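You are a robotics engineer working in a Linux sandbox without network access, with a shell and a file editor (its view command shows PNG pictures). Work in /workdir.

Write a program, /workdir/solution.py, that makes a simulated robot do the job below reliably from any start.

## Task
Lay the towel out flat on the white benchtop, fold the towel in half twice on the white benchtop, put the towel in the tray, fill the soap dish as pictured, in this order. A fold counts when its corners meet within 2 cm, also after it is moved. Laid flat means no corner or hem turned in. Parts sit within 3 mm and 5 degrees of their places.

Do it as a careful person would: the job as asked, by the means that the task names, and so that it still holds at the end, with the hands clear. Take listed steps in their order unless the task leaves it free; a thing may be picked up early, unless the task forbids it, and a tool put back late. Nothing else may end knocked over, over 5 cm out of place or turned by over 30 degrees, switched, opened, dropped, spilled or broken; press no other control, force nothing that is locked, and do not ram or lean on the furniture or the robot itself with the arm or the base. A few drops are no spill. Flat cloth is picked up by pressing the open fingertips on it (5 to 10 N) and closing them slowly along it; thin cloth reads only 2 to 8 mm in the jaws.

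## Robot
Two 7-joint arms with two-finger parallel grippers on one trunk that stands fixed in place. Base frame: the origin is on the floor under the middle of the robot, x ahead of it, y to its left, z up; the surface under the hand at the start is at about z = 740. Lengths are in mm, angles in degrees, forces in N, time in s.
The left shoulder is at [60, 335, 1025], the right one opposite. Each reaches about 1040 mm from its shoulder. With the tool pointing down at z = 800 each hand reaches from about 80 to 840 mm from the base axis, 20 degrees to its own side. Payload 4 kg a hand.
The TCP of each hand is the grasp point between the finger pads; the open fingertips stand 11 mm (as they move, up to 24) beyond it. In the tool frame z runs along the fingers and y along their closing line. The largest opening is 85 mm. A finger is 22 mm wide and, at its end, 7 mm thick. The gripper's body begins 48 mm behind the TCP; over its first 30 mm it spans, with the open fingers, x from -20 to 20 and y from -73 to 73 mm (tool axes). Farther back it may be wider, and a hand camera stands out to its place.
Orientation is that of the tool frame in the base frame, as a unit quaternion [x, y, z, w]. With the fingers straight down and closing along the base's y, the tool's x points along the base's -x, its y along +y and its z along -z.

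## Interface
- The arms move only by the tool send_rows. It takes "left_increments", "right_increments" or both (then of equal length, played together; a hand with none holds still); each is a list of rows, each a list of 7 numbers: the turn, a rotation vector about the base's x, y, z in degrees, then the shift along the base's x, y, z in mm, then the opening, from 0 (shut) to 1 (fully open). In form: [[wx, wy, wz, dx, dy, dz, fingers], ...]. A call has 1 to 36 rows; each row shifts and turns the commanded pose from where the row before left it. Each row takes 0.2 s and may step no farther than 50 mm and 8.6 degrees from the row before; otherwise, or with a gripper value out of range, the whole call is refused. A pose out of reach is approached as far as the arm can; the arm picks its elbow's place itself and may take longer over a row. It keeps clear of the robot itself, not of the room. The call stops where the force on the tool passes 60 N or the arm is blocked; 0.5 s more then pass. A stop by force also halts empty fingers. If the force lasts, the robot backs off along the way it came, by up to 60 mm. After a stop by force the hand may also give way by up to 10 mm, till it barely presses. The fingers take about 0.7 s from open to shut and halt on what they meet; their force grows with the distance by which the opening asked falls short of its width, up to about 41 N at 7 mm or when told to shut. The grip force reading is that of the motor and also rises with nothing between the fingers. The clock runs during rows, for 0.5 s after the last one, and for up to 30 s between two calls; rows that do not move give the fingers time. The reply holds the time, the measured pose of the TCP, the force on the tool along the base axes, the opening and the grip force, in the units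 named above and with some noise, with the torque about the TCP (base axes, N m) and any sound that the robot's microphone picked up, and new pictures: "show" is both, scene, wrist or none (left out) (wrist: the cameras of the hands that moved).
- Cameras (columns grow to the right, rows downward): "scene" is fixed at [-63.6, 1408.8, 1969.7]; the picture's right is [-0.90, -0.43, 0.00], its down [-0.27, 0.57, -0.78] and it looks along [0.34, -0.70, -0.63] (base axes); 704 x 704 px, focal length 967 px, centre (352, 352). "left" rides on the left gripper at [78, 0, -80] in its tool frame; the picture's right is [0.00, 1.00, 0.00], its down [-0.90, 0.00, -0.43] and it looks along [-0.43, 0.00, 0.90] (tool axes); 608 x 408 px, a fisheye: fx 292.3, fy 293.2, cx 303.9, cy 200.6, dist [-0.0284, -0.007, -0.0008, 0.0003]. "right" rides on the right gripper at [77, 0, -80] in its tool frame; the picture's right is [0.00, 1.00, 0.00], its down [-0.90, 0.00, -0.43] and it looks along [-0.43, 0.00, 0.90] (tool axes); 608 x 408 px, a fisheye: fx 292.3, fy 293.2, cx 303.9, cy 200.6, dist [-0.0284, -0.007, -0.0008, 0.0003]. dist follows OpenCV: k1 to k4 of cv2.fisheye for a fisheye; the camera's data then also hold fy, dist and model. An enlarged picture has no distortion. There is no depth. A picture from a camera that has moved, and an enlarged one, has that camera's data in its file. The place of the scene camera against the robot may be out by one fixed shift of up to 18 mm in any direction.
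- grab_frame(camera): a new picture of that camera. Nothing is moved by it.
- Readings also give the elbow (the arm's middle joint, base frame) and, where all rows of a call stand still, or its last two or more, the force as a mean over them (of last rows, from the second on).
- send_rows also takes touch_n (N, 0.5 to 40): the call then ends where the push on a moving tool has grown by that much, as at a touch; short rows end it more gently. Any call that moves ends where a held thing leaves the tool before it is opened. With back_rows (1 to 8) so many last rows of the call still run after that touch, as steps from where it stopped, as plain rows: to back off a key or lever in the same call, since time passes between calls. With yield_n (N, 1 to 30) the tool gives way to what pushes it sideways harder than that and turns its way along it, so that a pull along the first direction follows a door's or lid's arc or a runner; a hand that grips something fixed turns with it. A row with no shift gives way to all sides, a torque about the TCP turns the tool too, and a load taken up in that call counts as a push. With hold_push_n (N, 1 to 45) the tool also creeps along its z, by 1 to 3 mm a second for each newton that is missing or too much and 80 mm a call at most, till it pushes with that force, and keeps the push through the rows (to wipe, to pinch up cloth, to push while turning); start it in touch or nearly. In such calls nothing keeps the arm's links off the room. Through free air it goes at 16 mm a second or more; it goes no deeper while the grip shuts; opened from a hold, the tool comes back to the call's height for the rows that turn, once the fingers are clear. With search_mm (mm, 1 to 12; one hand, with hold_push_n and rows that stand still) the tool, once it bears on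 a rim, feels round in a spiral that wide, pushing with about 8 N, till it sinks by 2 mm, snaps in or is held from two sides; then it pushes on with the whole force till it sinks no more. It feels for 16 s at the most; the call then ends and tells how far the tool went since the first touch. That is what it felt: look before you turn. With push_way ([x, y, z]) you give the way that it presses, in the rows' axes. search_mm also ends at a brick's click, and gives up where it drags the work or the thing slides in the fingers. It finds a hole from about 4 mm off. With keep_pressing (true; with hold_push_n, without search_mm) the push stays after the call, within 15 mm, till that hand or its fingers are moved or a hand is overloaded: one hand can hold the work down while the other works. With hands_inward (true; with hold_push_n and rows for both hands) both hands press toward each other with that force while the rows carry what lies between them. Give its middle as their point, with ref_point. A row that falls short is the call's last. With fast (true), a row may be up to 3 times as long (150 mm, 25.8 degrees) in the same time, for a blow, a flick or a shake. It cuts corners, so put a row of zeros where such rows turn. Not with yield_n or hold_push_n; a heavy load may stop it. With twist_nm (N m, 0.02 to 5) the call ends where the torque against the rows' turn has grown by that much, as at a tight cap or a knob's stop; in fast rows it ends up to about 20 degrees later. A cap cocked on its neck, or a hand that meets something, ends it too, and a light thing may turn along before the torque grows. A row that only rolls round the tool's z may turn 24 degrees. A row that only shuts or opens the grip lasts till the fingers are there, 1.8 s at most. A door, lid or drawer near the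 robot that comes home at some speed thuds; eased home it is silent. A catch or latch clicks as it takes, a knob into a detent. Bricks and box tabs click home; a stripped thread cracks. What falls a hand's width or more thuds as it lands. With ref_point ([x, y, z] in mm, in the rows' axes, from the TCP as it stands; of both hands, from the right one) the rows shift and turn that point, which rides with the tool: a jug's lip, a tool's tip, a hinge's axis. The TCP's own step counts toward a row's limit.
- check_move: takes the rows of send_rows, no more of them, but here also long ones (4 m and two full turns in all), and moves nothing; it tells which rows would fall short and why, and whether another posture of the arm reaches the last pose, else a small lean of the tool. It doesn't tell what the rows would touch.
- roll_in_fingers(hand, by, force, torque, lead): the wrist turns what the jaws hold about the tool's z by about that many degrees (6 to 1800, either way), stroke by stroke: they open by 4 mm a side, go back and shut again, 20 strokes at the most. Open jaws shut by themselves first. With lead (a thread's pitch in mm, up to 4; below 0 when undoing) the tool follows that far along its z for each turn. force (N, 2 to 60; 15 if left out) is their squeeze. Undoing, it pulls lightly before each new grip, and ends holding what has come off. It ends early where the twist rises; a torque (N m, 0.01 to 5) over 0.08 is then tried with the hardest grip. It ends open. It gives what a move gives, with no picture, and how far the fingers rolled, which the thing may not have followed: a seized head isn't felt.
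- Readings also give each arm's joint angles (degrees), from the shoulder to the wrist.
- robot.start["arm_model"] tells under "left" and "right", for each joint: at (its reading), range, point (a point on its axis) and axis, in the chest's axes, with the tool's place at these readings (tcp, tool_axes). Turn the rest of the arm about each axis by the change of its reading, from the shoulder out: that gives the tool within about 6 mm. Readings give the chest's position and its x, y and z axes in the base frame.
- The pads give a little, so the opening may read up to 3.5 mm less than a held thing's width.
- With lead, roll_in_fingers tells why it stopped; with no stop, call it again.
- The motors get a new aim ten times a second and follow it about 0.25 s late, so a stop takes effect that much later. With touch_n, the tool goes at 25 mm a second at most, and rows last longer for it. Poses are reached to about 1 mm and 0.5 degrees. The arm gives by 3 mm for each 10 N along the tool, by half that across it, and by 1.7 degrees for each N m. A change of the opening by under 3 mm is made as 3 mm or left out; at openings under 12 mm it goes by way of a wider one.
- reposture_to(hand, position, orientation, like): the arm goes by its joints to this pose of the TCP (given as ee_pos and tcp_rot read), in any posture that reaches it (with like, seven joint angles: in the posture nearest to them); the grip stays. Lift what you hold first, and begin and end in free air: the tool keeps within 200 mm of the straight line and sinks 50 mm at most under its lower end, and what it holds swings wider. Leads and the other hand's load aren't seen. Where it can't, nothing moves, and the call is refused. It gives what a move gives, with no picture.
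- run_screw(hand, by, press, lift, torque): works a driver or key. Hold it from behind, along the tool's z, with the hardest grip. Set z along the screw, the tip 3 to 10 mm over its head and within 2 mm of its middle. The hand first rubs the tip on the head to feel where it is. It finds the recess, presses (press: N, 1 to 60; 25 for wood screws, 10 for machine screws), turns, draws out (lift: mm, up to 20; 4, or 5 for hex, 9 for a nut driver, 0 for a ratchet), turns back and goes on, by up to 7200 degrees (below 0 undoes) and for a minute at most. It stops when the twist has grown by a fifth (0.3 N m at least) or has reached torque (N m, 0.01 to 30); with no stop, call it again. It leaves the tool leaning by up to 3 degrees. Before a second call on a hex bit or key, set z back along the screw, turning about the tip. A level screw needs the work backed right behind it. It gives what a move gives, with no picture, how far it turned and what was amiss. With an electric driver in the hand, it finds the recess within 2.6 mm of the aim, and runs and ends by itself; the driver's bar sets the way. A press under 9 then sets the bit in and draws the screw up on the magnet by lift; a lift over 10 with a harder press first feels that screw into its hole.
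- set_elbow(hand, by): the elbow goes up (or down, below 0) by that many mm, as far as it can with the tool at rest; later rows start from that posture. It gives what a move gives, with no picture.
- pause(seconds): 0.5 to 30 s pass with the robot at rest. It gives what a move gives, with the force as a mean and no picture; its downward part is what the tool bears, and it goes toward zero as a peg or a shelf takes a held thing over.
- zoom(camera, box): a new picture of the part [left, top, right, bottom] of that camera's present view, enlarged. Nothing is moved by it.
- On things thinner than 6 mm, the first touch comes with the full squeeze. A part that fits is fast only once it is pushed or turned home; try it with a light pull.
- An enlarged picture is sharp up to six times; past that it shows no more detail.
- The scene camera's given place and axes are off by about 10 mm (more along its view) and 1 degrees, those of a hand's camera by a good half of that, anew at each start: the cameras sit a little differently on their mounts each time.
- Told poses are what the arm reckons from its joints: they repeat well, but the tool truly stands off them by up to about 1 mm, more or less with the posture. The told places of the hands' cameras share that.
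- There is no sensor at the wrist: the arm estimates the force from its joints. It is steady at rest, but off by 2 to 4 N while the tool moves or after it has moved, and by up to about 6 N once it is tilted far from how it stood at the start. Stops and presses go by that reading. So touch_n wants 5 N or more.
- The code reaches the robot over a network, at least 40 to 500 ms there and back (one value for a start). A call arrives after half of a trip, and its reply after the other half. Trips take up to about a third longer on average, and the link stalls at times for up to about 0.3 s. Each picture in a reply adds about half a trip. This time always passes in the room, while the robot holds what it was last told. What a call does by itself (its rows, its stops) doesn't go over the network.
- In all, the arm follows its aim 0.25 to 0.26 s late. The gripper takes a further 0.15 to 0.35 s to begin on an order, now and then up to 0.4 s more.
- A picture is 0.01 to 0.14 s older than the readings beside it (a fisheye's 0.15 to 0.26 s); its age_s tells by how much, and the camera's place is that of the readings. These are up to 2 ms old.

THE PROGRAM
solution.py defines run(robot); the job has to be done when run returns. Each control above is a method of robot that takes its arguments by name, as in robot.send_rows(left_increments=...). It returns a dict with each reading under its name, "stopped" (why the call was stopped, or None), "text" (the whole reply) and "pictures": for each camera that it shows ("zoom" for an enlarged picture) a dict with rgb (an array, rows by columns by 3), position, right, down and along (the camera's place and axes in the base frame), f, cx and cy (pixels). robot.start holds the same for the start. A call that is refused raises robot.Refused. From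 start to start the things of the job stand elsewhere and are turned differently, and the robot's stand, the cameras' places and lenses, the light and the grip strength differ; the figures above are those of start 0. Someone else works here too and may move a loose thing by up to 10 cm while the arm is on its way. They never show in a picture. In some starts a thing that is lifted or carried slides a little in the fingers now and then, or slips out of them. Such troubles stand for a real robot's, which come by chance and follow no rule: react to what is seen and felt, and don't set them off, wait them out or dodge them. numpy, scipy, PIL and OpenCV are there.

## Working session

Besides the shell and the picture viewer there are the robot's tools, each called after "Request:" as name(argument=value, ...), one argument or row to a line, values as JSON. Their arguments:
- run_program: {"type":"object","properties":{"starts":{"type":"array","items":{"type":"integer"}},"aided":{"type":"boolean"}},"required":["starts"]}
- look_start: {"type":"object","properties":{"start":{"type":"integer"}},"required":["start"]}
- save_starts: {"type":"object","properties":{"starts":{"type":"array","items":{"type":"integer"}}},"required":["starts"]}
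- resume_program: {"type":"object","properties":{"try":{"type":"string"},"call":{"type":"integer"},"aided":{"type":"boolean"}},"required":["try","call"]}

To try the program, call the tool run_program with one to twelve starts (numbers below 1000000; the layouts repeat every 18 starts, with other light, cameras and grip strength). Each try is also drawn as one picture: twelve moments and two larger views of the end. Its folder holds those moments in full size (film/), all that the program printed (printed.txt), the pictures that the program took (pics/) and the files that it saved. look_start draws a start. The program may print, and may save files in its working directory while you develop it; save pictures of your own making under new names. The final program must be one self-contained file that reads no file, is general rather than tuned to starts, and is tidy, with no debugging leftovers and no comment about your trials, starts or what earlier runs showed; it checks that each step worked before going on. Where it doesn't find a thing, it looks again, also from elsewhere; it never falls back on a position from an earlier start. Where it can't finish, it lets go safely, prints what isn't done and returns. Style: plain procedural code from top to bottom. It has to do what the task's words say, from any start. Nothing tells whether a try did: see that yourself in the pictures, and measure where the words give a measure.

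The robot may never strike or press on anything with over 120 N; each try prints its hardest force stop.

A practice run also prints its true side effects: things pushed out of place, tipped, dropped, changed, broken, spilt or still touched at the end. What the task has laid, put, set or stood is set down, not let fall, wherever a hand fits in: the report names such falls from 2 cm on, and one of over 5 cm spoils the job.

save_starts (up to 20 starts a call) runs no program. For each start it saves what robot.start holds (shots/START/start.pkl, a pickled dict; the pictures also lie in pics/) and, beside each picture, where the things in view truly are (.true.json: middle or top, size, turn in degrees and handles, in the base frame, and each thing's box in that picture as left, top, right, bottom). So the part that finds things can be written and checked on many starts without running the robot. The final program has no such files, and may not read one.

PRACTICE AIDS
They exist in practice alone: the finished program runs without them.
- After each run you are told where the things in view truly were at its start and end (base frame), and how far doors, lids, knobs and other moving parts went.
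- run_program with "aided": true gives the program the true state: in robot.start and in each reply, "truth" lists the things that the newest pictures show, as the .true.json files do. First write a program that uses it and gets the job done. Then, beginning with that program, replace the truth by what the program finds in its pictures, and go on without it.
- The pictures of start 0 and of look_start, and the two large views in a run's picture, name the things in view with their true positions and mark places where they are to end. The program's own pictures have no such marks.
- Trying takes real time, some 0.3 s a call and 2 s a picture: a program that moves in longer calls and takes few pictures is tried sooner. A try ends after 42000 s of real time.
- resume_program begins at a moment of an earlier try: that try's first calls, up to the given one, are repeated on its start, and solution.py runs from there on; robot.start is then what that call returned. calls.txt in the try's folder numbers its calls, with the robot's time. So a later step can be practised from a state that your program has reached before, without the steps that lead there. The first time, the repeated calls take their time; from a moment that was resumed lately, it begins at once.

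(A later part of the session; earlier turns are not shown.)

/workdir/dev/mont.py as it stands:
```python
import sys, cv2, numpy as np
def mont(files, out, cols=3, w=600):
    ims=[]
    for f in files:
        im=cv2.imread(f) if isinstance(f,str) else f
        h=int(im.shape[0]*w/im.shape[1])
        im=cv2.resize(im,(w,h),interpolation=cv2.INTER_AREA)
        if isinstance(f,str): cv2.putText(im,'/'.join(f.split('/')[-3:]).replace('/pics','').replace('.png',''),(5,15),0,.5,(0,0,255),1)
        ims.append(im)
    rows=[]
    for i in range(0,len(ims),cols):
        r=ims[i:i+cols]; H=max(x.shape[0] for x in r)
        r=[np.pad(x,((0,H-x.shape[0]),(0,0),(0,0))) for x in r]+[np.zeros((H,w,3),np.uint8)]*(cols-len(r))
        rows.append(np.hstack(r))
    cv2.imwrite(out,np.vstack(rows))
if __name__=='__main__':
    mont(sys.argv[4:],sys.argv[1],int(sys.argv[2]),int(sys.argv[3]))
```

Request:
run_program(
  starts=[0,1,4,5,7,8,12,15,16],
  aided=true,
)

```text
start 0: the program ran to its end; ended at 114 s after 33 calls; force stops 0; side effects: none; picture: runs/007_start0/film.png
truly, at the start (base frame, mm): towel middle [573.0, 41.0, 762.0], its own corners [[672.0, 36.0, 743.0], [551.0, -56.0, 743.0], [566.0, -57.0, 761.0], [598.0, 165.0, 743.0]], 28% lying open; white benchtop top [750.0, 60.0, 740.0], turned -90.0 degrees; wash tray top [683.0, 357.0, 746.0], turned -68.0 degrees; soap dish middle [700.0, -226.0, 765.0], turned -168.0 degrees; drain grid middle [556.0, -166.0, 746.0], turned -150.0 degrees; loofah pad middle [593.0, -311.0, 745.0], turned -32.0 degrees; round soap middle [602.0, -409.0, 748.0], turned -165.0 degrees; dish lid middle [429.0, -406.0, 754.0], turned 177.0 degrees; turmeric carton middle [500.0, -615.0, 749.0],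 turned -82.0 degrees
truly, at the end (base frame, mm): towel middle [554.0, -105.0, 758.0], its own corners [[518.0, -121.0, 767.0], [488.0, -17.0, 743.0], [545.0, 91.0, 743.0], [551.0, -45.0, 743.0]], 32% lying open; white benchtop top [750.0, 60.0, 740.0], turned -90.0 degrees; wash tray top [683.0, 357.0, 746.0], turned -68.0 degrees; soap dish middle [696.0, -315.0, 765.0], turned -168.0 degrees; loofah pad middle [593.0, -311.0, 745.0], turned -32.0 degrees; round soap middle [602.0, -409.0, 748.0], turned -165.0 degrees; dish lid middle [429.0, -406.0, 754.0], turned 177.0 degrees; tray middle [683.0, 357.0, 754.0], turned -68.0 degrees
truly, parts that move: gift box left back ear turns from 90 (shut) to 0 (open) degrees: 0 at the start, 0 to 0 on the way, 0 at the end; gift box left side turns from 90 (shut) to 0 (open) degrees: -0 at the start, -0 to -0 on the way, -0 at the end
repose left [-30.   7. -20.  99.   2.  75.   9.] 0.1 [-24.6, 6.7, -14.6, 98.9, 1.8, 74.7, 9.8] 7.7
repose right [ 20.  41. -20.  49.  13.  92. -35.] 0.1 [20.1, 40.6, -19.3, 48.7, 12.4, 92.3, -34.5] 17.5
soap dish 70.0 [ 695. -315.]
SHORT right 13  , 1.0]] [5.9, 49.2, -21.3, 89.2, 22.7, 45.2, -6.3]
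drain grid 0.0 [ 485. -315.]
stopped stopped in row 3 (right hand): the held thing left the tool; the commanded pose is now the measured one
SHORT right 153  d in row 3 (right hand): the held thing left the tool; the commanded pose is now the measured one [2.9, 44.3, -22.6, 91.2, 21.1, 48.6, -3.7]
look 40.4 L [400, 400, 1050] 85.2 [0, -2, 1] R [570, -29, 1100] 85.2 [0, -1, 0] ([[672, 36, 743], [551, -56, 743], [566, -57, 761], [598, 165, 743]], 0.28)
shut 54.5 L [400, 400, 1050] 85.2 [0, -1, 1] R [655, 40, 771] 7.2 [0, 2, 7] ([[668, 14, 743], [546, -58, 743], [515, -84, 788], [595, 168, 743]], 0.3)
SHORT right 6   [36.5, 28.0, -4.0, 37.7, 1.9, 86.5, -131.7]
hang 59.4 L [400, 400, 1050] 85.2 [1, -1, 0] R [551, 61, 1253] 2.8 [2, -1, 0] ([[513, 95, 1122], [500, 128, 1008], [520, 167, 914], [544, 65, 979]], 0.14)
kite 64.1 L [400, 400, 1050] 85.2 [0, -1, 1] R [561, -253, 777] 2.8 [1, -1, 6] ([[518, -122, 767], [488, -17, 743], [545, 91, 743], [551, -45, 743]], 0.32)
look 73.0 L [400, 400, 1050] 85.2 [0, 0, 1] R [569, -29, 1100] 85.2 [0, 0, 0] ([[518, -121, 767], [488, -17, 743], [545, 91, 743], [551, -45, 743]], 0.32)
SHORT left 146   [23.9, 44.8, -23.0, 71.1, 17.8, 67.8, -26.9]
SHORT right 123   [8.0, 42.4, -29.2, 78.0, 20.0, 65.2, -18.4]
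shut 84.0 L [525, 0, 857] 0.0 [1, 0, 1] R [552, -105, 877] 0.0 [0, 0, 1] ([[518, -121, 767], [488, -17, 743], [545, 91, 743], [551, -45, 743]], 0.32)
hang2 87.5 L [604, 88, 1198] 0.0 [1, 0, 0] R [511, -144, 1195] 0.0 [1, 1, 0] ([[518, -121, 767], [488, -17, 743], [545, 91, 743], [551, -45, 743]], 0.32)
turned 92.5 L [437, -188, 1186] 0.0 [0, 2, 0] R [679, -210, 1187] 0.0 [2, 0, 2] ([[518, -121, 767], [488, -17, 743], [545, 91, 743], [551, -45, 743]], 0.32)
laid 97.6 L [438, 167, 775] 0.0 [0, 1, 0] R [683, 144, 777] 0.0 [1, 1, 0] ([[518, -121, 767], [488, -17, 743], [545, 91, 743], [551, -45, 743]], 0.32)
look 112.5 L [400, 400, 1050] 85.2 [-1, 1, 1] R [570, -30, 1100] 85.2 [-1, 1, -1] ([[518, -121, 767], [488, -17, 743], [545, 91, 743], [551, -45, 743]], 0.32)

start 1: the program ran to its end; ended at 92 s after 29 calls; force stops 0; side effects: none; picture: runs/007_start1/film.png
truly, at the start (base frame, mm): towel middle [638.0, -118.0, 762.0], its own corners [[730.0, -81.0, 743.0], [652.0, -208.0, 743.0], [657.0, -240.0, 783.0], [617.0, 2.0, 743.0]], 29% lying open; white benchtop top [800.0, -90.0, 740.0], turned -90.0 degrees; wash tray top [644.0, 234.0, 746.0], turned -102.0 degrees; soap dish middle [564.0, -445.0, 765.0], turned 85.0 degrees; drain grid middle [585.0, -558.0, 746.0], turned 167.0 degrees; loofah pad middle [475.0, -479.0, 745.0], turned 103.0 degrees; round soap middle [538.0, -302.0, 748.0], turned -24.0 degrees; dish lid middle [702.0, -426.0, 754.0], turned -110.0 degrees; turmeric carton middle [550.0, -765.0, 749.0], turned -82.0 degrees; peel carton middle [650.0, -760.0, 749.0], turned -100.0 degrees; rosewater carton middle [740.0, -765.0, 749.0], turned -86.0 degrees; tray middle [644.0, 234.0, 754.0], turned -102.0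 degrees
truly, at the end (base frame, mm): towel middle [652.0, 19.0, 752.0], its own corners [[760.0, 60.0, 765.0], [719.0, 4.0, 743.0], [561.0, -161.0, 743.0], [487.0, 73.0, 743.0]], 47% lying open; white benchtop top [800.0, -90.0, 740.0], turned -90.0 degrees; wash tray top [644.0, 234.0, 746.0], turned -102.0 degrees; soap dish middle [564.0, -445.0, 765.0], turned 85.0 degrees; drain grid middle [585.0, -558.0, 746.0], turned 167.0 degrees; loofah pad middle [475.0, -479.0, 745.0], turned 103.0 degrees; round soap middle [684.0, -525.0, 748.0], turned -25.0 degrees; dish lid middle [702.0, -426.0, 754.0], turned -110.0 degrees; tray middle [644.0, 234.0, 754.0], turned -102.0 degrees; soap leaflet middle [935.0, -256.0, 873.0], turned -97.0 degrees
truly, parts that move: gift box left side turns from 90 (shut) to 0 (open) degrees: -0 at the start, -0 to -0 on the way, -0 at the end; gift box left back ear turns from 90 (shut) to 0 (open) degrees: 0 at the start, 0 to 0 on the way, 0 at the end; gift box left front ear turns from 90 (shut) to 0 (open) degrees: -0 at the start, -0 to -0 on the way, -0 at the end; gift box left lid wing turns from 90 (shut) to 0 (open) degrees: 0 at the start, 0 to 0 on the way, 0 at the end
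 99.   2.  75.   9.] 0.1 [-26.7, 6.7, -16.7, 99.1, 2.0, 74.5, 9.4] 7.2
repose right [  3.  42. -20.  46.  13.  94. -18.] 0.1 [3.5, 42.3, -19.8, 45.5, 13.4, 93.9, -17.9] 14.2
round soap 48.0 [ 685. -525.]
look 28.8 L [400, 400, 1050] 85.2 [1, 0, 0] R [619, -134, 1100] 85.2 [0, -2, 0] ([[730, -81, 743], [652, -208, 743], [657, -240, 783], [617, 2, 743]], 0.29)
shut 37.9 L [400, 400, 1050] 85.2 [1, -1, 0] R [708, -88, 774] 12.4 [0, 1, 8] ([[719, -107, 744], [674, -214, 743], [656, -245, 783], [615, 4, 743]], 0.29)
SHORT right 8   [24.5, 29.5, -8.4, 34.4, 4.7, 92.4, -97.6]
hang 42.5 L [400, 400, 1050] 85.2 [0, 0, -1] R [600, -41, 1249] 8.4 [-1, -1, -2] ([[548, -47, 1157], [508, -43, 1024], [608, 2, 903], [673, -21, 1022]], 0.13)
kite 46.7 L [400, 400, 1050] 85.2 [1, -1, 0] R [612, -359, 779] 8.4 [-1, 2, 6] ([[555, -302, 743], [516, -233, 744], [592, -38, 743], [682, -171, 743]], 0.32)
SHORT right 7   [-7.6, 43.9, -7.9, 80.3, 6.6, 55.9, -70.1]
look 55.6 L [400, 400, 1050] 85.2 [0, -1, -1] R [620, -134, 1099] 84.8 [-1, 0, -1] ([[555, -304, 743], [516, -234, 744], [593, -38, 743], [682, -171, 743]], 0.34)
shut 68.8 L [648, -182, 772] 8.8 [-4, -5, 6] R [576, -279, 775] 10.0 [3, 2, 6] ([[563, -300, 752], [521, -248, 744], [600, -37, 743], [670, -167, 743]], 0.33)
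SHORT left 18   [20.0, 41.0, -30.6, 32.7, 18.1, 77.5, 7.8]
SHORT right 10   [11.0, 23.8, 2.7, 50.1, -7.0, 105.0, -132.4]
hang2 71.9 L [674, -49, 1187] 7.6 [-12, -16, -3] R [526, -218, 1189] 8.8 [13, 13, -3] ([[514, -237, 1163], [552, -206, 1077], [596, -84, 948], [700, -52, 1130]], 0.21)
SHORT left 26   [39.1, 43.3, -20.1, 30.5, -5.7, 74.1, -140.1]
SHORT right 12   [-21.5, 41.3, -26.2, 32.9, -11.8, 88.9, 12.2]
turned 76.7 L [503, -271, 1188] 4.0 [8, -1, -3] R [718, -326, 1188] 8.4 [-8, -2, 1] ([[752, -315, 1175], [738, -283, 1093], [549, -347, 965], [489, -264, 1132]], 0.19)
SHORT left 10  -0.0001, 1.0]] [-4.0, 48.7, -31.2, 106.1, -8.1, 20.2, -99.2]
SHORT right 8  -0.0001, 1.0]] [14.8, 76.1, -19.3, 29.5, -7.8, 67.5, -4.4]
laid 80.7 L [495, 61, 781] 4.4 [16, 0, 2] R [726, 41, 779] 8.0 [-16, -7, 10] ([[751, 56, 754], [718, 5, 742], [562, -162, 743], [486, 75, 743]], 0.42)
SHORT left 9   [-4.0, 48.2, -30.8, 106.4, -8.6, 18.8, -99.1]
SHORT left 23   [-4.2, 39.0, -32.2, 108.1, -11.3, 25.1, -101.0]
SHORT right 14   [15.2, 72.3, -18.6, 25.6, -7.8, 73.4, -7.4]
look 91.1 L [400, 400, 1049] 85.2 [0, -1, -2] R [620, -135, 1100] 85.2 [0, -2, 0] ([[760, 60, 765], [719, 4, 743], [561, -161, 743], [487, 73, 743]], 0.47)

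start 4: the program ran to its end; ended at 116 s after 37 calls; force stops 0; side effects: none; picture: runs/007_start4/film.png
truly, at the start (base frame, mm): towel middle [469.0, 37.0, 762.0], its own corners [[564.0, 60.0, 743.0], [471.0, -60.0, 743.0], [497.0, -56.0, 761.0], [462.0, 155.0, 743.0]], 27% lying open; white benchtop top [650.0, 10.0, 740.0], turned -90.0 degrees; wash tray top [570.0, 315.0, 746.0], turned -97.0 degrees; soap dish middle [462.0, -431.0, 765.0], turned -179.0 degrees; drain grid middle [423.0, -299.0, 746.0], turned -110.0 degrees; loofah pad middle [412.0, -194.0, 745.0], turned -118.0 degrees; round soap middle [337.0, -400.0, 748.0], turned -180.0 degrees; dish lid middle [516.0, -206.0, 754.0], turned -80.0 degrees; peel carton middle [500.0, -660.0, 749.0], turned -100.0 degrees; rosewater carton middle [590.0, -665.0, 749.0], turned -86.0 degrees; turmeric carton middle [400.0, -665.0, 749.0], turned -82.0 degrees; soap leaflet middle [764.0, -229.0, 873.0], turned -107.0 degrees; tray middle [570.0, 315.0, 754.0], turned -97.0 degrees
truly, at the end (base frame, mm): towel middle [464.0, -127.0, 756.0], its own corners [[459.0, -129.0, 769.0], [395.0, -73.0, 794.0], [449.0, 11.0, 743.0], [417.0, -50.0, 758.0]], 30% lying open; white benchtop top [650.0, 10.0, 740.0], turned -90.0 degrees; wash tray top [570.0, 315.0, 746.0], turned -97.0 degrees; soap dish middle [462.0, -431.0, 765.0], turned -179.0 degrees; drain grid middle [426.0, -325.0, 746.0], turned -110.0 degrees; loofah pad middle [604.0, -386.0, 745.0], turned -119.0 degrees; round soap middle [337.0, -400.0, 748.0], turned -180.0 degrees; dish lid middle [525.0, -326.0, 754.0], turned -80.0 degrees; tray middle [570.0, 315.0, 754.0], turned -97.0 degrees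; soap leaflet middle [773.0, -228.0, 873.0], turned -105.0 degrees
truly, parts that move: gift box left back ear turns from 90 (shut) to 0 (open) degrees: 0 at the start, 0 to 0 on the way, 0 at the end; gift box left side turns from 90 (shut) to 0 (open) degrees: -0 at the start, -0 to -0 on the way, -0 at the end; gift box left lid wing turns from 90 (shut) to 0 (open) degrees: 0 at the start, 0 to 0 on the way, 0 at the end
repose left [-30.   7. -20.  99.   2.  75.   9.] 0.1 [-28.0, 7.1, -18.3, 98.6, 2.3, 74.9, 9.4] 7.2
repose right [ 21.  26. -20.  73.   9.  82. -40.] 0.0 [21.8, 26.2, -18.7, 73.2, 8.4, 81.7, -39.9] 13.5
drain grid 58.0 [ 425. -325.]
dish lid 20.0 [ 525. -325.]
loofah pad 42.8 [ 605. -385.]
look 50.6 L [400, 400, 1050] 85.2 [-1, 1, 1] R [470, -43, 1095] 85.2 [0, 1, 0] ([[564, 60, 743], [471, -60, 743], [497, -56, 761], [462, 155, 743]], 0.27)
shut 59.9 L [400, 400, 1050] 85.2 [-1, 0, 1] R [542, 54, 774] 7.6 [0, 0, 7] ([[558, 28, 743], [505, -61, 743], [502, -52, 760], [459, 160, 743]], 0.27)
hang 65.2 L [400, 400, 1050] 85.2 [0, 0, 1] R [452, 50, 1253] 5.2 [1, 1, 0] ([[436, 81, 1122], [357, 47, 1042], [449, 132, 902], [438, 30, 966]], 0.14)
kite 69.8 L [400, 400, 1050] 85.2 [0, 0, 1] R [460, -267, 776] 4.8 [1, 2, 5] ([[460, -130, 769], [395, -73, 794], [449, 11, 743], [418, -50, 758]], 0.28)
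look 78.1 L [400, 400, 1050] 85.2 [1, -1, 1] R [470, -44, 1099] 85.2 [-1, 1, 1] ([[459, -129, 769], [395, -73, 794], [449, 11, 743], [417, -50, 758]], 0.3)
SHORT left 114   [17.2, 46.5, -45.4, 83.3, 34.2, 65.2, 71.0]
SHORT right 111   [10.1, 33.1, -22.6, 96.3, 14.5, 53.0, -17.1]
shut 90.1 L [447, -19, 851] 0.0 [-1, 0, 2] R [483, -128, 876] 0.0 [0, 0, 0] ([[459, -129, 769], [395, -73, 794], [449, 11, 743], [417, -50, 758]], 0.3)
hang2 93.3 L [403, 67, 1195] 0.0 [-1, 0, -1] R [517, -153, 1196] 0.0 [-2, 2, 0] ([[459, -129, 769], [395, -73, 794], [449, 11, 743], [417, -50, 758]], 0.3)
turned 97.0 L [338, -203, 1187] 0.0 [1, -1, 0] R [582, -225, 1187] 0.0 [-1, 1, 0] ([[459, -129, 769], [395, -73, 794], [449, 11, 743], [417, -50, 758]], 0.3)
laid 101.9 L [338, 153, 774] 0.0 [0, -1, 0] R [582, 130, 775] 0.0 [0, 0, 1] ([[459, -129, 769], [395, -73, 794], [449, 11, 743], [417, -50, 758]], 0.3)
look 114.7 L [400, 400, 1051] 85.2 [-1, -1, 2] R [470, -44, 1100] 85.2 [0, 0, 0] ([[459, -129, 769], [395, -73, 794], [449, 11, 743], [417, -50, 758]], 0.3)

start 5: the program ran to its end; ended at 101 s after 33 calls; force stops 0; side effects: none; picture: runs/007_start5/film.png
truly, at the start (base frame, mm): towel middle [444.0, 3.0, 761.0], its own corners [[529.0, 51.0, 743.0], [480.0, -93.0, 743.0], [486.0, -85.0, 765.0], [405.0, 118.0, 743.0]], 28% lying open; white benchtop top [600.0, -40.0, 740.0], turned -90.0 degrees; wash tray top [413.0, 274.0, 746.0], turned -105.0 degrees; soap dish middle [549.0, -282.0, 765.0], turned 89.0 degrees; drain grid middle [359.0, -417.0, 746.0], turned 43.0 degrees; loofah pad middle [379.0, -518.0, 745.0], turned 179.0 degrees; round soap middle [430.0, -201.0, 748.0], turned -87.0 degrees; dish lid middle [588.0, -427.0, 754.0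], turned 133.0 degrees; tray middle [413.0, 274.0, 754.0], turned -105.0 degrees; soap leaflet middle [785.0, -239.0, 873.0], turned -83.0 degrees; rosewater carton middle [540.0, -715.0, 749.0], turned -86.0 degrees; peel carton middle [450.0, -710.0, 749.0], turned -100.0 degrees
truly, at the end (base frame, mm): towel middle [411.0, -172.0, 754.0], its own corners [[375.0, -191.0, 752.0], [341.0, -69.0, 744.0], [398.0, -5.0, 743.0], [397.0, -72.0, 743.0]], 33% lying open; white benchtop top [600.0, -40.0, 740.0], turned -90.0 degrees; wash tray top [413.0, 274.0, 746.0], turned -105.0 degrees; soap dish middle [495.0, -386.0, 765.0], turned 89.0 degrees; drain grid middle [359.0, -417.0, 746.0], turned 43.0 degrees; loofah pad middle [379.0, -518.0, 745.0], turned 179.0 degrees; round soap middle [476.0, -486.0, 748.0], turned -86.0 degrees; dish lid middle [588.0, -427.0, 754.0], turned 133.0 degrees; tray middle [413.0, 274.0, 754.0], turned -105.0 degrees
truly, parts that move: gift box left side turns from 90 (shut) to 0 (open) degrees: -0 at the start, -0 to -0 on the way, -0 at the end; gift box left back ear turns from 90 (shut) to 0 (open) degrees: 0 at the start, 0 to 0 on the way, 0 at the end; gift box left front ear turns from 90 (shut) to 0 (open) degrees: -0 at the start, -0 to -0 on the way, -0 at the end
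repose left [-30.   7. -20.  99.   2.  75.   9.] 0.1 [-27.7, 6.7, -17.9, 99.1, 2.2, 74.4, 9.3] 7.2
repose right [ 18.  21. -20.  81.   7.  79. -38.] 0.0 [18.2, 20.8, -18.9, 81.3, 6.7, 78.9, -37.2] 13.6
soap dish 69.9 [ 495. -385.]
round soap 48.1 [ 475. -485.]
look 37.8 L [400, 400, 1050] 85.3 [0, 0, -1] R [420, -99, 1100] 84.8 [0, 0, 0] ([[529, 51, 743], [480, -93, 743], [486, -85, 765], [405, 118, 743]], 0.28)
shut 50.6 L [400, 400, 1050] 85.3 [0, 0, -1] R [516, 45, 771] 6.5 [-3, 2, 7] ([[536, 36, 743], [479, -95, 743], [485, -88, 765], [405, 119, 743]], 0.28)
SHORT right 7   [35.6, 26.9, -19.1, 34.3, 10.3, 116.0, -108.6]
hang 55.1 L [400, 400, 1050] 85.3 [0, -1, 0] R [410, -5, 1248] 3.2 [-1, 0, -1] ([[385, 21, 1092], [306, 1, 995], [408, 27, 881], [408, -27, 961]], 0.11)
kite 59.2 L [400, 400, 1050] 85.3 [1, -1, 0] R [409, -325, 776] 3.2 [-1, 1, 2] ([[374, -192, 753], [341, -69, 744], [398, -5, 743], [397, -73, 743]], 0.32)
look 65.7 L [400, 400, 1050] 85.3 [0, 0, 0] R [419, -101, 1099] 85.3 [0, 0, 0] ([[375, -191, 752], [341, -69, 744], [398, -5, 743], [397, -72, 743]], 0.33)
SHORT left 104   [23.0, 51.4, -53.2, 79.1, 41.6, 70.8, 104.3]
SHORT right 100   [-5.7, 27.2, -38.9, 114.2, 22.2, 45.9, -17.4]
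shut 77.5 L [409, -79, 842] 0.0 [3, 1, 0] R [400, -178, 854] 0.0 [-2, 0, 1] ([[375, -191, 752], [341, -69, 744], [398, -5, 743], [397, -72, 743]], 0.33)
hang2 80.4 L [431, 22, 1196] 0.0 [0, 1, -1] R [387, -222, 1196] 0.0 [0, 0, -2] ([[375, -191, 752], [341, -69, 744], [398, -5, 743], [397, -72, 743]], 0.33)
turned 84.1 L [288, -260, 1187] 0.0 [1, 1, 0] R [533, -280, 1188] 0.0 [0, -1, -1] ([[375, -191, 752], [341, -69, 744], [398, -5, 743], [397, -72, 743]], 0.33)
laid 88.4 L [289, 97, 775] 0.0 [2, -1, 0] R [532, 72, 777] 0.0 [0, -1, 0] ([[375, -191, 752], [341, -69, 744], [398, -5, 743], [397, -72, 743]], 0.33)
look 100.6 L [401, 399, 1050] 85.3 [1, 0, 0] R [420, -100, 1100] 85.3 [-2, 0, -1] ([[375, -191, 752], [341, -69, 744], [398, -5, 743], [397, -72, 743]], 0.33)

start 7: the program ran to its end; ended at 102 s after 33 calls; force stops 0; side effects: none; picture: runs/007_start7/film.png
truly, at the start (base frame, mm): towel middle [538.0, 117.0, 762.0], its own corners [[626.0, 158.0, 743.0], [564.0, 17.0, 743.0], [577.0, 29.0, 763.0], [507.0, 236.0, 743.0]], 28% lying open; white benchtop top [750.0, 60.0, 740.0], turned -90.0 degrees; wash tray top [700.0, 394.0, 746.0], turned -80.0 degrees; soap dish middle [433.0, -331.0, 765.0], turned -60.0 degrees; drain grid middle [525.0, -172.0, 746.0], turned 33.0 degrees; loofah pad middle [432.0, -90.0, 745.0], turned -179.0 degrees; round soap middle [586.0, -292.0, 748.0], turned -96.0 degrees; dish lid middle [808.0, -345.0, 754.0], turned 30.0 degrees; turmeric carton middle [500.0, -615.0, 749.0], turned -82.0 degrees; peel carton middle [600.0, -610.0, 749.0], turned -100.0 degrees; rosewater carton middle [690.0, -615.0, 749.0], turned -86.0 degrees
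truly, at the end (base frame, mm): towel middle [519.0, -105.0, 754.0], its own corners [[579.0, -225.0, 743.0], [504.0, -227.0, 759.0], [359.0, -162.0, 737.0], [459.0, -79.0, 743.0]], 36% lying open; white benchtop top [750.0, 60.0, 740.0], turned -90.0 degrees; wash tray top [700.0, 394.0, 746.0], turned -80.0 degrees; soap dish middle [433.0, -331.0, 765.0], turned -60.0 degrees; drain grid middle [686.0, -256.0, 746.0], turned 33.0 degrees; loofah pad middle [525.0, -376.0, 745.0], turned -177.0 degrees; round soap middle [586.0, -292.0, 748.0], turned -96.0 degrees; dish lid middle [808.0, -345.0, 754.0], turned 30.0 degrees; soap leaflet middle [873.0, -28.0, 873.0], turned -82.0 degrees; tray middle [700.0, 394.0, 754.0], turned -80.0 degrees
truly, parts that move: gift box left front ear turns from 90 (shut) to 0 (open) degrees: -0 at the start, -0 to -0 on the way, -0 at the end; gift box left side turns from 90 (shut) to 0 (open) degrees: -0 at the start, -0 to -0 on the way, -0 at the end; gift box left back ear turns from 90 (shut) to 0 (open) degrees: 0 at the start, 0 to 0 on the way, 0 at the end
, 400, 1050] 85.3 [2, 0, 0] R [571, 30, 1099] 84.8 [2, 4, -2] ([[626, 158, 743], [564, 17, 743], [577, 29, 763], [507, 236, 743]], 0.28)
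shut 51.2 L [400, 400, 1050] 85.3 [3, 0, 0] R [604, 150, 776] 8.9 [1, 5, 8] ([[614, 143, 747], [592, 20, 743], [579, 27, 761], [506, 237, 743]], 0.28)
SHORT right 10   [37.4, 30.5, -11.1, 37.0, 6.1, 81.0, -109.6]
hang 55.7 L [400, 400, 1050] 85.3 [2, 0, 0] R [550, 117, 1248] 7.3 [0, 2, -3] ([[550, 114, 1218], [454, 142, 1029], [531, 181, 908], [593, 113, 961]], 0.12)
kite 60.0 L [400, 400, 1050] 85.3 [1, 1, 0] R [560, -196, 774] 7.3 [1, 4, 2] ([[535, -192, 742], [466, -37, 743], [556, 147, 743], [562, 37, 743]], 0.32)
look 67.5 L [400, 400, 1050] 85.3 [1, 1, 0] R [569, 30, 1099] 85.3 [1, 1, -1] ([[533, -191, 743], [466, -37, 743], [556, 147, 743], [562, 37, 743]], 0.32)
shut 80.9 L [574, 8, 777] 12.7 [2, -2, 8] R [541, -162, 770] 10.8 [2, 0, 8] ([[523, -189, 743], [468, -36, 743], [566, 117, 743], [566, 13, 741]], 0.27)
SHORT left 25   [9.6, 35.6, -24.3, 31.9, 7.2, 109.5, -17.6]
SHORT right 21   [22.7, 32.9, -5.3, 35.6, -2.9, 107.7, -125.8]
hang2 84.1 L [566, 129, 1193] 13.5 [-2, -34, 2] R [537, -76, 1187] 10.5 [3, 34, -5] ([[524, -100, 1149], [481, 82, 1104], [547, 153, 1060], [555, 123, 1153]], 0.23)
SHORT left 38   [29.9, 27.4, -11.0, 51.7, -16.3, 84.3, -131.6]
SHORT right 19   [-6.2, 41.3, -26.3, 30.9, -10.7, 96.4, -18.2]
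turned 87.8 L [463, -101, 1185] 10.5 [28, -5, 2] R [664, -165, 1187] 10.0 [-25, 6, -2] ([[696, -160, 1158], [486, -192, 1097], [426, -167, 1066], [463, -139, 1138]], 0.22)
stopped stopped in row 4 (right hand): the arm was blocked; the commanded pose is now the measured one
SHORT left 464   0.0003, 1.0]]
stops so far: 1
stopped in row 4 (right hand): the arm was blocked; the commanded pose is now the measured one [28.7, 23.2, -13.4, 71.7, -14.5, 67.8, -128.1]
SHORT right 468   0.0003, 1.0]]
stops so far: 1
stopped in row 4 (right hand): the arm was blocked; the commanded pose is now the measured one [-2.4, 45.8, -27.4, 36.6, -7.3, 95.8, -18.3]
laid 89.5 L [446, -93, 1112] 9.2 [10, 0, 2] R [642, -128, 1104] 10.0 [-8, 3, -2] ([[670, -121, 1070], [471, -195, 1024], [399, -132, 992], [446, -131, 1065]], 0.22)
SHORT left 12  so far: 1 [30.2, 23.6, -12.8, 57.9, -14.1, 81.2, -131.6]
SHORT right 8  so far: 1 [4.9, 54.2, -25.3, 3.1, -6.5, 118.5, -23.4]
look 102.0 L [401, 399, 1050] 85.3 [0, 0, -1] R [570, 30, 1099] 85.3 [0, 3, 0] ([[579, -225, 743], [504, -227, 759], [359, -162, 737], [459, -79, 743]], 0.36)

start 8: the program ran to its end; ended at 105 s after 33 calls; force stops 0; side effects: none; picture: runs/007_start8/film.png
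truly, at the start (base frame, mm): towel middle [627.0, 94.0, 761.0], its own corners [[710.0, 154.0, 743.0], [662.0, 17.0, 743.0], [656.0, -52.0, 781.0], [583.0, 203.0, 743.0]], 32% lying open; white benchtop top [750.0, 60.0, 740.0], turned -90.0 degrees; wash tray top [628.0, 330.0, 746.0], turned -97.0 degrees; soap dish middle [550.0, -206.0, 765.0], turned -164.0 degrees; drain grid middle [468.0, -414.0, 746.0], turned 75.0 degrees; loofah pad middle [721.0, -208.0, 745.0], turned 13.0 degrees; round soap middle [518.0, -315.0, 748.0], turned 60.0 degrees; dish lid middle [656.0, -348.0, 754.0], turned -44.0 degrees; tray middle [628.0, 330.0, 754.0], turned -97.0 degrees; turmeric carton middle [500.0, -615.0, 749.0], turned -82.0 degrees
truly, at the end (base frame, mm): towel middle [643.0, 103.0, 759.0], its own corners [[734.0, 140.0, 743.0], [698.0, 12.0, 743.0], [687.0, -26.0, 781.0], [568.0, 208.0, 743.0]], 33% lying open; white benchtop top [750.0, 60.0, 740.0], turned -90.0 degrees; wash tray top [628.0, 330.0, 746.0], turned -97.0 degrees; soap dish middle [425.0, -326.0, 765.0], turned -164.0 degrees; drain grid middle [468.0, -414.0, 746.0], turned 75.0 degrees; loofah pad middle [575.0, -415.0, 745.0], turned 12.0 degrees; round soap middle [518.0, -315.0, 748.0], turned 60.0 degrees; dish lid middle [656.0, -348.0, 754.0], turned -44.0 degrees; tray middle [628.0, 330.0, 754.0], turned -97.0 degrees; soap leaflet middle [890.0, -127.0, 873.0], turned -90.0 degrees
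truly, parts that move: gift box left side turns from 90 (shut) to 0 (open) degrees: -0 at the start, -0 to -0 on the way, -0 at the end; gift box left front ear turns from 90 (shut) to 0 (open) degrees: -0 at the start, -0 to -0 on the way, -0 at the end; gift box left back ear turns from 90 (shut) to 0 (open) degrees: 0 at the start, 0 to 0 on the way, 0 at the end; gift box left lid wing turns from 90 (shut) to 0 (open) degrees: 0 at the start, 0 to 0 on the way, 0 at the end
repose left [-30.   7. -20.  99.   2.  75.   9.] 0.1 [-27.6, 6.7, -17.7, 99.0, 2.0, 74.6, 9.4] 7.5
repose right [ 29.  61. -20.   6.  19. 113. -31.] 0.3 [28.5, 61.3, -26.0, 5.3, 24.6, 114.1, -31.1] 16.7
loofah pad 42.8 [ 575. -415.]
soap dish 70.0 [ 425. -325.]
look 41.7 L [400, 400, 1050] 85.1 [1, 1, 0] R [569, -28, 1099] 85.1 [1, -1, 0] ([[710, 154, 743], [662, 17, 743], [656, -52, 781], [583, 203, 743]], 0.32)
shut 50.4 L [400, 400, 1050] 85.1 [0, 1, -1] R [694, 144, 772] 0.0 [0, 1, 8] ([[720, 130, 743], [675, 3, 743], [657, -53, 781], [581, 205, 743]], 0.32)
hang 54.9 L [400, 400, 1050] 85.1 [0, 0, 0] R [551, 63, 1251] 0.0 [3, 0, 0] ([[719, 131, 743], [675, 3, 743], [657, -53, 780], [581, 204, 743]], 0.32)
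kite 59.9 L [400, 400, 1050] 85.1 [0, -1, -1] R [561, -252, 775] 0.0 [0, -1, 0] ([[719, 131, 743], [675, 3, 743], [657, -53, 780], [581, 204, 743]], 0.32)
look 67.4 L [400, 400, 1050] 85.1 [0, 1, -1] R [570, -29, 1100] 85.1 [1, -1, 0] ([[719, 131, 743], [675, 3, 743], [657, -53, 780], [581, 204, 743]], 0.32)
SHORT left 101   [-18.5, 73.0, -90.9, 76.3, 73.2, 93.1, 56.9]
SHORT right 106   [28.3, 67.7, -33.4, 27.6, 34.4, 75.9, -21.0]
shut 80.6 L [599, 191, 833] 0.0 [1, -1, 0] R [698, 104, 861] 0.0 [2, -1, 3] ([[719, 131, 743], [675, 3, 743], [657, -53, 780], [581, 204, 743]], 0.32)
hang2 84.5 L [453, 31, 1196] 0.0 [0, -1, 1] R [660, -90, 1196] 0.0 [2, 0, 0] ([[719, 131, 743], [675, 3, 743], [657, -53, 780], [581, 204, 743]], 0.32)
turned 87.4 L [438, -186, 1188] 0.0 [0, -1, 0] R [678, -210, 1188] 0.0 [0, 2, 0] ([[719, 131, 743], [675, 3, 743], [657, -53, 780], [581, 204, 743]], 0.32)
laid 91.8 L [438, 166, 774] 0.0 [0, 0, 1] R [683, 146, 780] 0.0 [1, -1, 5] ([[720, 144, 743], [701, 28, 743], [685, -24, 781], [571, 207, 743]], 0.31)
SHORT right 7   [20.1, 74.2, -44.1, 27.9, 20.3, 68.9, 17.2]
look 104.9 L [400, 400, 1050] 82.8 [-1, 2, 0] R [570, -28, 1100] 84.8 [2, -2, 1] ([[734, 140, 743], [698, 12, 743], [687, -26, 781], [568, 208, 743]], 0.33)

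start 12: the program ran to its end; ended at 115 s after 37 calls; force stops 0; side effects: none; picture: runs/007_start12/film.png
truly, at the start (base frame, mm): towel middle [452.0, -37.0, 761.0], its own corners [[543.0, 3.0, 743.0], [472.0, -133.0, 743.0], [492.0, -115.0, 763.0], [430.0, 74.0, 743.0]], 27% lying open; white benchtop top [700.0, -40.0, 740.0], turned -90.0 degrees; wash tray top [616.0, 239.0, 746.0], turned -107.0 degrees; soap dish middle [565.0, -353.0, 765.0], turned -92.0 degrees; drain grid middle [417.0, -298.0, 746.0], turned 141.0 degrees; loofah pad middle [659.0, -331.0, 745.0], turned 152.0 degrees; round soap middle [528.0, -477.0, 748.0], turned -158.0 degrees; dish lid middle [723.0, -461.0, 754.0], turned 82.0 degrees; turmeric carton middle [450.0, -715.0, 749.0], turned -82.0 degrees; tray middle [616.0, 239.0, 754.0], turned -107.0 degrees; peel carton middle [550.0, -710.0, 749.0], turned -100.0 degrees
truly, at the end (base frame, mm): towel middle [505.0, -10.0, 754.0], its own corners [[469.0, -35.0, 743.0], [664.0, -41.0, 743.0], [591.0, -182.0, 745.0], [341.0, 47.0, 743.0]], 45% lying open; white benchtop top [700.0, -40.0, 740.0], turned -90.0 degrees; wash tray top [616.0, 239.0, 746.0], turned -107.0 degrees; soap dish middle [615.0, -424.0, 765.0], turned -92.0 degrees; drain grid middle [375.0, -506.0, 746.0], turned 142.0 degrees; loofah pad middle [434.0, -426.0, 745.0], turned 152.0 degrees; round soap middle [528.0, -477.0, 748.0], turned -158.0 degrees; dish lid middle [723.0, -461.0, 754.0], turned 82.0 degrees; tray middle [616.0, 239.0, 754.0], turned -107.0 degrees
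truly, parts that move: gift box left back ear turns from 90 (shut) to 0 (open) degrees: 0 at the start, 0 to 0 on the way, 0 at the end; gift box left side turns from 90 (shut) to 0 (open) degrees: -0 at the start, -0 to -0 on the way, -0 at the end; gift box left lid wing turns from 90 (shut) to 0 (open) degrees: 0 at the start, 0 to 0 on the way, 0 at the end; gift box left front ear turns from 90 (shut) to 0 (open) degrees: -0 at the start, -0 to -0 on the way, -0 at the end; gift box inner wall turns from 90 (shut) to 0 (open) degrees: 0 at the start, 0 to 0 on the way, 0 at the end
25.]
loofah pad 43.0 [ 435. -425.]
drain grid 58.4 [ 375. -505.]
look 52.9 L [400, 400, 1050] 85.0 [0, 2, -1] R [520, -139, 1100] 83.3 [1, 0, -1] ([[543, 3, 743], [472, -133, 743], [492, -115, 763], [430, 74, 743]], 0.27)
shut 65.7 L [400, 400, 1050] 85.0 [0, 2, -1] R [527, -2, 772] 8.8 [-2, 2, 7] ([[550, -14, 743], [472, -133, 743], [492, -115, 763], [429, 74, 743]], 0.27)
stopped stopped in row 4 (right hand): the held thing left the tool; the commanded pose is now the measured one
SHORT right 365  d in row 4 (right hand): the held thing left the tool; the commanded pose is now the measured one [20.5, 44.0, -27.7, 75.3, 21.0, 65.7, -26.6]
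hang 67.3 L [400, 400, 1050] 85.0 [0, 2, -1] R [514, -11, 892] 0.0 [0, 0, 0] ([[552, -17, 743], [471, -133, 743], [486, -117, 768], [429, 74, 743]], 0.28)
kite 74.3 L [400, 400, 1050] 85.0 [0, 2, -2] R [511, -363, 776] 0.0 [-1, 1, -2] ([[552, -17, 743], [471, -133, 743], [486, -117, 768], [429, 74, 743]], 0.28)
look 82.7 L [400, 400, 1050] 85.0 [0, 2, -2] R [520, -139, 1100] 84.7 [-1, 0, -1] ([[552, -17, 743], [471, -133, 743], [486, -117, 768], [429, 74, 743]], 0.28)
shut 95.6 L [441, 46, 773] 7.7 [2, 1, 8] R [527, -23, 774] 10.1 [0, -2, 7] ([[551, -16, 743], [491, -124, 743], [490, -113, 767], [436, 69, 743]], 0.27)
SHORT left 9  , 1.0]] [29.8, 36.0, -48.1, 37.0, 26.1, 108.7, 65.5]
SHORT right 16  , 1.0]] [-0.1, 35.7, -31.1, 33.2, 13.2, 107.8, -5.2]
hang2 98.7 L [420, -64, 1192] 8.0 [18, -11, -1] R [594, -203, 1192] 10.1 [-22, 15, -2] ([[503, -160, 1098], [573, -229, 1072], [539, -280, 1013], [430, -56, 1145]], 0.2)
SHORT left 11   [41.6, 42.2, -45.7, 35.3, 21.3, 78.7, 21.7]
SHORT right 9   [-27.0, 42.6, -47.0, 31.8, 4.0, 104.4, 41.6]
turned 100.9 L [395, -288, 1185] 7.3 [18, 4, -1] R [632, -329, 1188] 7.3 [-21, 2, -1] ([[499, -330, 1085], [641, -345, 1061], [583, -385, 975], [397, -298, 1139]], 0.18)
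SHORT left 7  , 1.0]] [-6.4, 47.0, -40.9, 124.3, 30.8, 6.1, 38.5]
SHORT right 8  , 1.0]] [5.5, 65.3, -36.7, 66.0, 10.2, 45.6, 23.7]
laid 104.7 L [385, 53, 779] 7.3 [18, 4, -1] R [624, 36, 776] 7.3 [-21, -2, 6] ([[490, -31, 743], [667, -44, 743], [593, -182, 745], [387, 36, 743]], 0.37)
SHORT left 10   [-6.0, 46.2, -40.0, 124.2, 30.6, 5.3, 38.0]
SHORT right 15   [5.4, 65.1, -36.0, 66.2, 10.7, 43.1, 23.4]
SHORT left 25   [-12.6, 38.1, -51.8, 125.7, 26.0, 13.7, 36.4]
look 115.0 L [400, 400, 1050] 85.0 [-1, 2, 0] R [520, -139, 1100] 84.7 [0, 1, -1] ([[469, -35, 743], [664, -41, 743], [591, -182, 745], [341, 47, 743]], 0.45)

start 15: the program ran to its end; ended at 115 s after 33 calls; force stops 0; side effects: none; picture: runs/007_start15/film.png
truly, at the start (base frame, mm): towel middle [554.0, 134.0, 761.0], its own corners [[653.0, 124.0, 743.0], [526.0, 45.0, 743.0], [516.0, 17.0, 783.0], [592.0, 250.0, 744.0]], 29% lying open; white benchtop top [700.0, 110.0, 740.0], turned -90.0 degrees; wash tray top [516.0, 447.0, 746.0], turned -73.0 degrees; soap dish middle [429.0, -36.0, 765.0], turned -179.0 degrees; drain grid middle [559.0, -90.0, 746.0], turned -152.0 degrees; loofah pad middle [473.0, -346.0, 745.0], turned 175.0 degrees; round soap middle [388.0, -227.0, 748.0], turned 175.0 degrees; dish lid middle [573.0, -288.0, 754.0], turned 75.0 degrees; tray middle [516.0, 447.0, 754.0], turned -73.0 degrees
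truly, at the end (base frame, mm): towel middle [526.0, -15.0, 757.0], its own corners [[498.0, -33.0, 771.0], [426.0, 39.0, 764.0], [636.0, 176.0, 753.0], [494.0, 39.0, 749.0]], 31% lying open; white benchtop top [700.0, 110.0, 740.0], turned -90.0 degrees; wash tray top [516.0, 447.0, 746.0], turned -73.0 degrees; soap dish middle [644.0, -215.0, 765.0], turned -179.0 degrees; drain grid middle [495.0, -215.0, 746.0], turned -152.0 degrees; loofah pad middle [473.0, -346.0, 745.0], turned 175.0 degrees; round soap middle [388.0, -227.0, 748.0], turned 175.0 degrees; dish lid middle [573.0, -288.0, 754.0], turned 75.0 degrees; tray middle [516.0, 447.0, 754.0], turned -73.0 degrees
repose left [-30.   7. -20.  99.   2.  75.   9.] 0.1 [-28.9, 7.0, -19.2, 98.9, 2.2, 74.6, 9.2] 8.1
repose right [ 30.  47. -20.  36.  15.  98. -42.] 0.0 [31.5, 46.9, -16.4, 35.9, 11.9, 98.2, -41.0] 18.4
drain grid 58.4 [ 495. -215.]
soap dish 70.0 [ 645. -215.]
look 43.5 L [400, 400, 1050] 85.2 [-2, 0, 1] R [520, 69, 1101] 85.2 [1, -1, 2] ([[653, 124, 743], [526, 45, 743], [516, 17, 783], [592, 250, 744]], 0.29)
shut 59.8 L [400, 400, 1050] 85.2 [-1, -1, 1] R [632, 127, 773] 6.4 [0, 0, 7] ([[641, 113, 743], [529, 43, 743], [515, 14, 783], [591, 253, 743]], 0.29)
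hang 64.5 L [400, 400, 1050] 85.2 [-1, -1, 0] R [501, 158, 1254] 4.8 [-1, -3, 1] ([[473, 181, 1148], [411, 187, 1048], [524, 289, 931], [510, 162, 975]], 0.14)
kite 69.1 L [400, 400, 1050] 85.2 [0, 0, 0] R [510, -155, 775] 4.4 [0, 0, 2] ([[498, -34, 770], [427, 39, 766], [635, 176, 753], [494, 38, 749]], 0.3)
look 76.9 L [400, 400, 1050] 85.2 [0, 0, 0] R [520, 69, 1100] 85.2 [0, -2, 2] ([[498, -33, 771], [426, 39, 764], [636, 176, 753], [494, 39, 749]], 0.31)
SHORT left 150  , 1.0]] [1.1, 42.1, -48.3, 87.4, 32.9, 65.6, 88.8]
SHORT right 138  , 1.0]] [23.5, 42.3, -21.7, 72.6, 15.4, 67.2, -18.2]
shut 88.8 L [492, 89, 880] 0.0 [1, 0, 1] R [521, -5, 898] 0.0 [0, -1, 2] ([[498, -33, 771], [426, 39, 764], [636, 176, 753], [494, 39, 749]], 0.31)
hang2 92.7 L [503, 193, 1195] 0.0 [0, 0, 1] R [517, -54, 1195] 0.0 [0, -1, 1] ([[498, -33, 771], [426, 39, 764], [636, 176, 753], [494, 39, 749]], 0.31)
turned 96.3 L [389, -90, 1186] 0.0 [-1, 1, 1] R [631, -113, 1189] 0.0 [-2, -2, 2] ([[498, -33, 771], [426, 39, 764], [636, 176, 753], [494, 39, 749]], 0.31)
laid 101.0 L [388, 265, 774] 0.0 [0, -1, 1] R [631, 243, 776] 0.0 [0, -1, 3] ([[498, -33, 771], [426, 39, 764], [636, 176, 753], [494, 39, 749]], 0.31)
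look 114.1 L [400, 400, 1049] 85.2 [0, -2, 0] R [521, 69, 1100] 85.2 [0, 0, 2] ([[498, -33, 771], [426, 39, 764], [636, 176, 753], [494, 39, 749]], 0.31)

start 16: the program ran to its end; ended at 116 s after 37 calls; force stops 0; side effects: none; picture: runs/007_start16/film.png
truly, at the start (base frame, mm): towel middle [355.0, 68.0, 762.0], its own corners [[437.0, 123.0, 743.0], [402.0, -24.0, 743.0], [411.0, -4.0, 760.0], [305.0, 181.0, 743.0]], 28% lying open; white benchtop top [600.0, 60.0, 740.0], turned -90.0 degrees; wash tray top [441.0, 365.0, 746.0], turned -66.0 degrees; soap dish middle [412.0, -161.0, 765.0], turned 91.0 degrees; drain grid middle [294.0, -119.0, 746.0], turned -5.0 degrees; loofah pad middle [546.0, -254.0, 745.0], turned -119.0 degrees; round soap middle [285.0, -390.0, 748.0], turned 116.0 degrees; dish lid middle [418.0, -336.0, 754.0], turned 129.0 degrees; peel carton middle [450.0, -610.0, 749.0], turned -100.0 degrees; rosewater carton middle [540.0, -615.0, 749.0], turned -86.0 degrees; soap leaflet middle [762.0, -140.0, 873.0], turned -75.0 degrees; turmeric carton middle [350.0, -615.0, 749.0], turned -82.0 degrees; tray middle [441.0, 365.0, 754.0], turned -66.0 degrees
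truly, at the end (base frame, mm): towel middle [339.0, 100.0, 751.0], its own corners [[562.0, 162.0, 759.0], [278.0, -97.0, 743.0], [278.0, 4.0, 743.0], [282.0, 98.0, 743.0]], 52% lying open; white benchtop top [600.0, 60.0, 740.0], turned -90.0 degrees; wash tray top [441.0, 365.0, 746.0], turned -66.0 degrees; soap dish middle [495.0, -404.0, 765.0], turned 91.0 degrees; drain grid middle [326.0, -305.0, 746.0], turned -6.0 degrees; loofah pad middle [544.0, -306.0, 745.0], turned -119.0 degrees; round soap middle [285.0, -390.0, 748.0], turned 116.0 degrees; dish lid middle [418.0, -336.0, 754.0], turned 129.0 degrees; tray middle [441.0, 365.0, 754.0], turned -66.0 degrees
truly, parts that move: gift box left back ear turns from 90 (shut) to 0 (open) degrees: 0 at the start, 0 to 0 on the way, 0 at the end; gift box left side turns from 90 (shut) to 0 (open) degrees: -0 at the start, -0 to -0 on the way, -0 at the end; gift box left front ear turns from 90 (shut) to 0 (open) degrees: -0 at the start, -0 to -0 on the way, -0 at the end
repose left [-30.   7. -20.  99.   2.  75.   9.] 0.1 [-28.2, 6.8, -18.3, 98.9, 2.1, 74.5, 9.6] 7.5
repose right [ 30.  17. -20.  87.   6.  77. -51.] 0.2 [32.0, 16.7, -17.9, 86.9, 5.3, 77.3, -50.3] 13.6
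loofah pad 43.2 [ 545. -305.]
soap dish 69.6 [ 495. -405.]
drain grid 58.4 [ 325. -305.]
look 48.7 L [400, 400, 1050] 85.2 [-1, 1, 2] R [420, -23, 1100] 85.2 [-2, 1, 1] ([[437, 123, 743], [402, -24, 743], [411, -4, 760], [305, 181, 743]], 0.28)
shut 56.9 L [400, 400, 1050] 85.2 [-1, 0, 1] R [417, 110, 774] 8.8 [0, 2, 7] ([[433, 116, 750], [429, -16, 743], [414, -7, 759], [305, 182, 743]], 0.28)
hang 61.6 L [400, 400, 1050] 85.2 [0, -1, 1] R [405, 71, 1253] 6.8 [-3, 1, -3] ([[416, 65, 1229], [325, 72, 1022], [365, 175, 915], [439, 65, 970]], 0.12)
kite 65.8 L [400, 400, 1050] 85.2 [0, -2, 1] R [411, -248, 776] 6.8 [0, 2, 3] ([[415, -259, 746], [322, -81, 743], [340, 94, 743], [448, -55, 743]], 0.3)
look 73.2 L [400, 400, 1050] 85.2 [0, 1, 2] R [419, -24, 1100] 85.2 [0, 0, -1] ([[432, -252, 743], [322, -82, 743], [340, 93, 743], [448, -55, 743]], 0.31)
shut 87.6 L [430, -84, 777] 10.8 [-1, -2, 8] R [427, -223, 775] 11.2 [-3, 2, 8] ([[435, -248, 746], [320, -86, 743], [393, 82, 743], [446, -76, 742]], 0.26)
stopped stopped in row 11 (right hand): the arm was blocked; the commanded pose is now the measured one
SHORT left 33  
stops so far: 1
stopped in row 11 (right hand): the arm was blocked; the commanded pose is now the measured one [-8.2, 26.9, -72.3, 61.4, 19.1, 101.5, 132.6]
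SHORT right 43  
stops so far: 1
stopped in row 11 (right hand): the arm was blocked; the commanded pose is now the measured one [29.2, 9.8, 4.1, 69.7, -11.0, 97.5, -103.4]
hang2 91.2 L [402, 73, 1197] 9.2 [-1, -9, 2] R [393, -105, 1192] 9.6 [2, 10, -2] ([[402, -125, 1172], [362, 74, 1061], [406, 106, 1004], [434, 96, 1099]], 0.18)
turned 95.7 L [290, -178, 1188] 7.2 [0, 1, 0] R [531, -210, 1189] 4.8 [-1, 1, -1] ([[542, -204, 1181], [275, -236, 914], [277, -209, 994], [289, -179, 1064]], 0.24)
laid 102.2 L [289, 170, 780] 7.2 [-3, -3, 17] R [533, 149, 775] 4.4 [0, 0, 0] ([[543, 156, 767], [278, -97, 743], [278, 3, 743], [282, 97, 743]], 0.5)
SHORT left 8  so far: 1 [-45.7, 70.4, -98.1, 142.6, 75.5, 52.4, -8.2]
look 115.1 L [400, 400, 1050] 82.8 [0, 2, 1] R [420, -24, 1100] 84.8 [0, 0, 0] ([[562, 162, 759], [278, -97, 743], [278, 4, 743], [282, 98, 743]], 0.52)
```

```bash
cd /workdir; python3 dev/mont.py view/a.png 6 320 $(for d in $(ls -d runs/007*); do ls $d/pics/*zoom.png | head -2; done)
```

```text
(no output)
```

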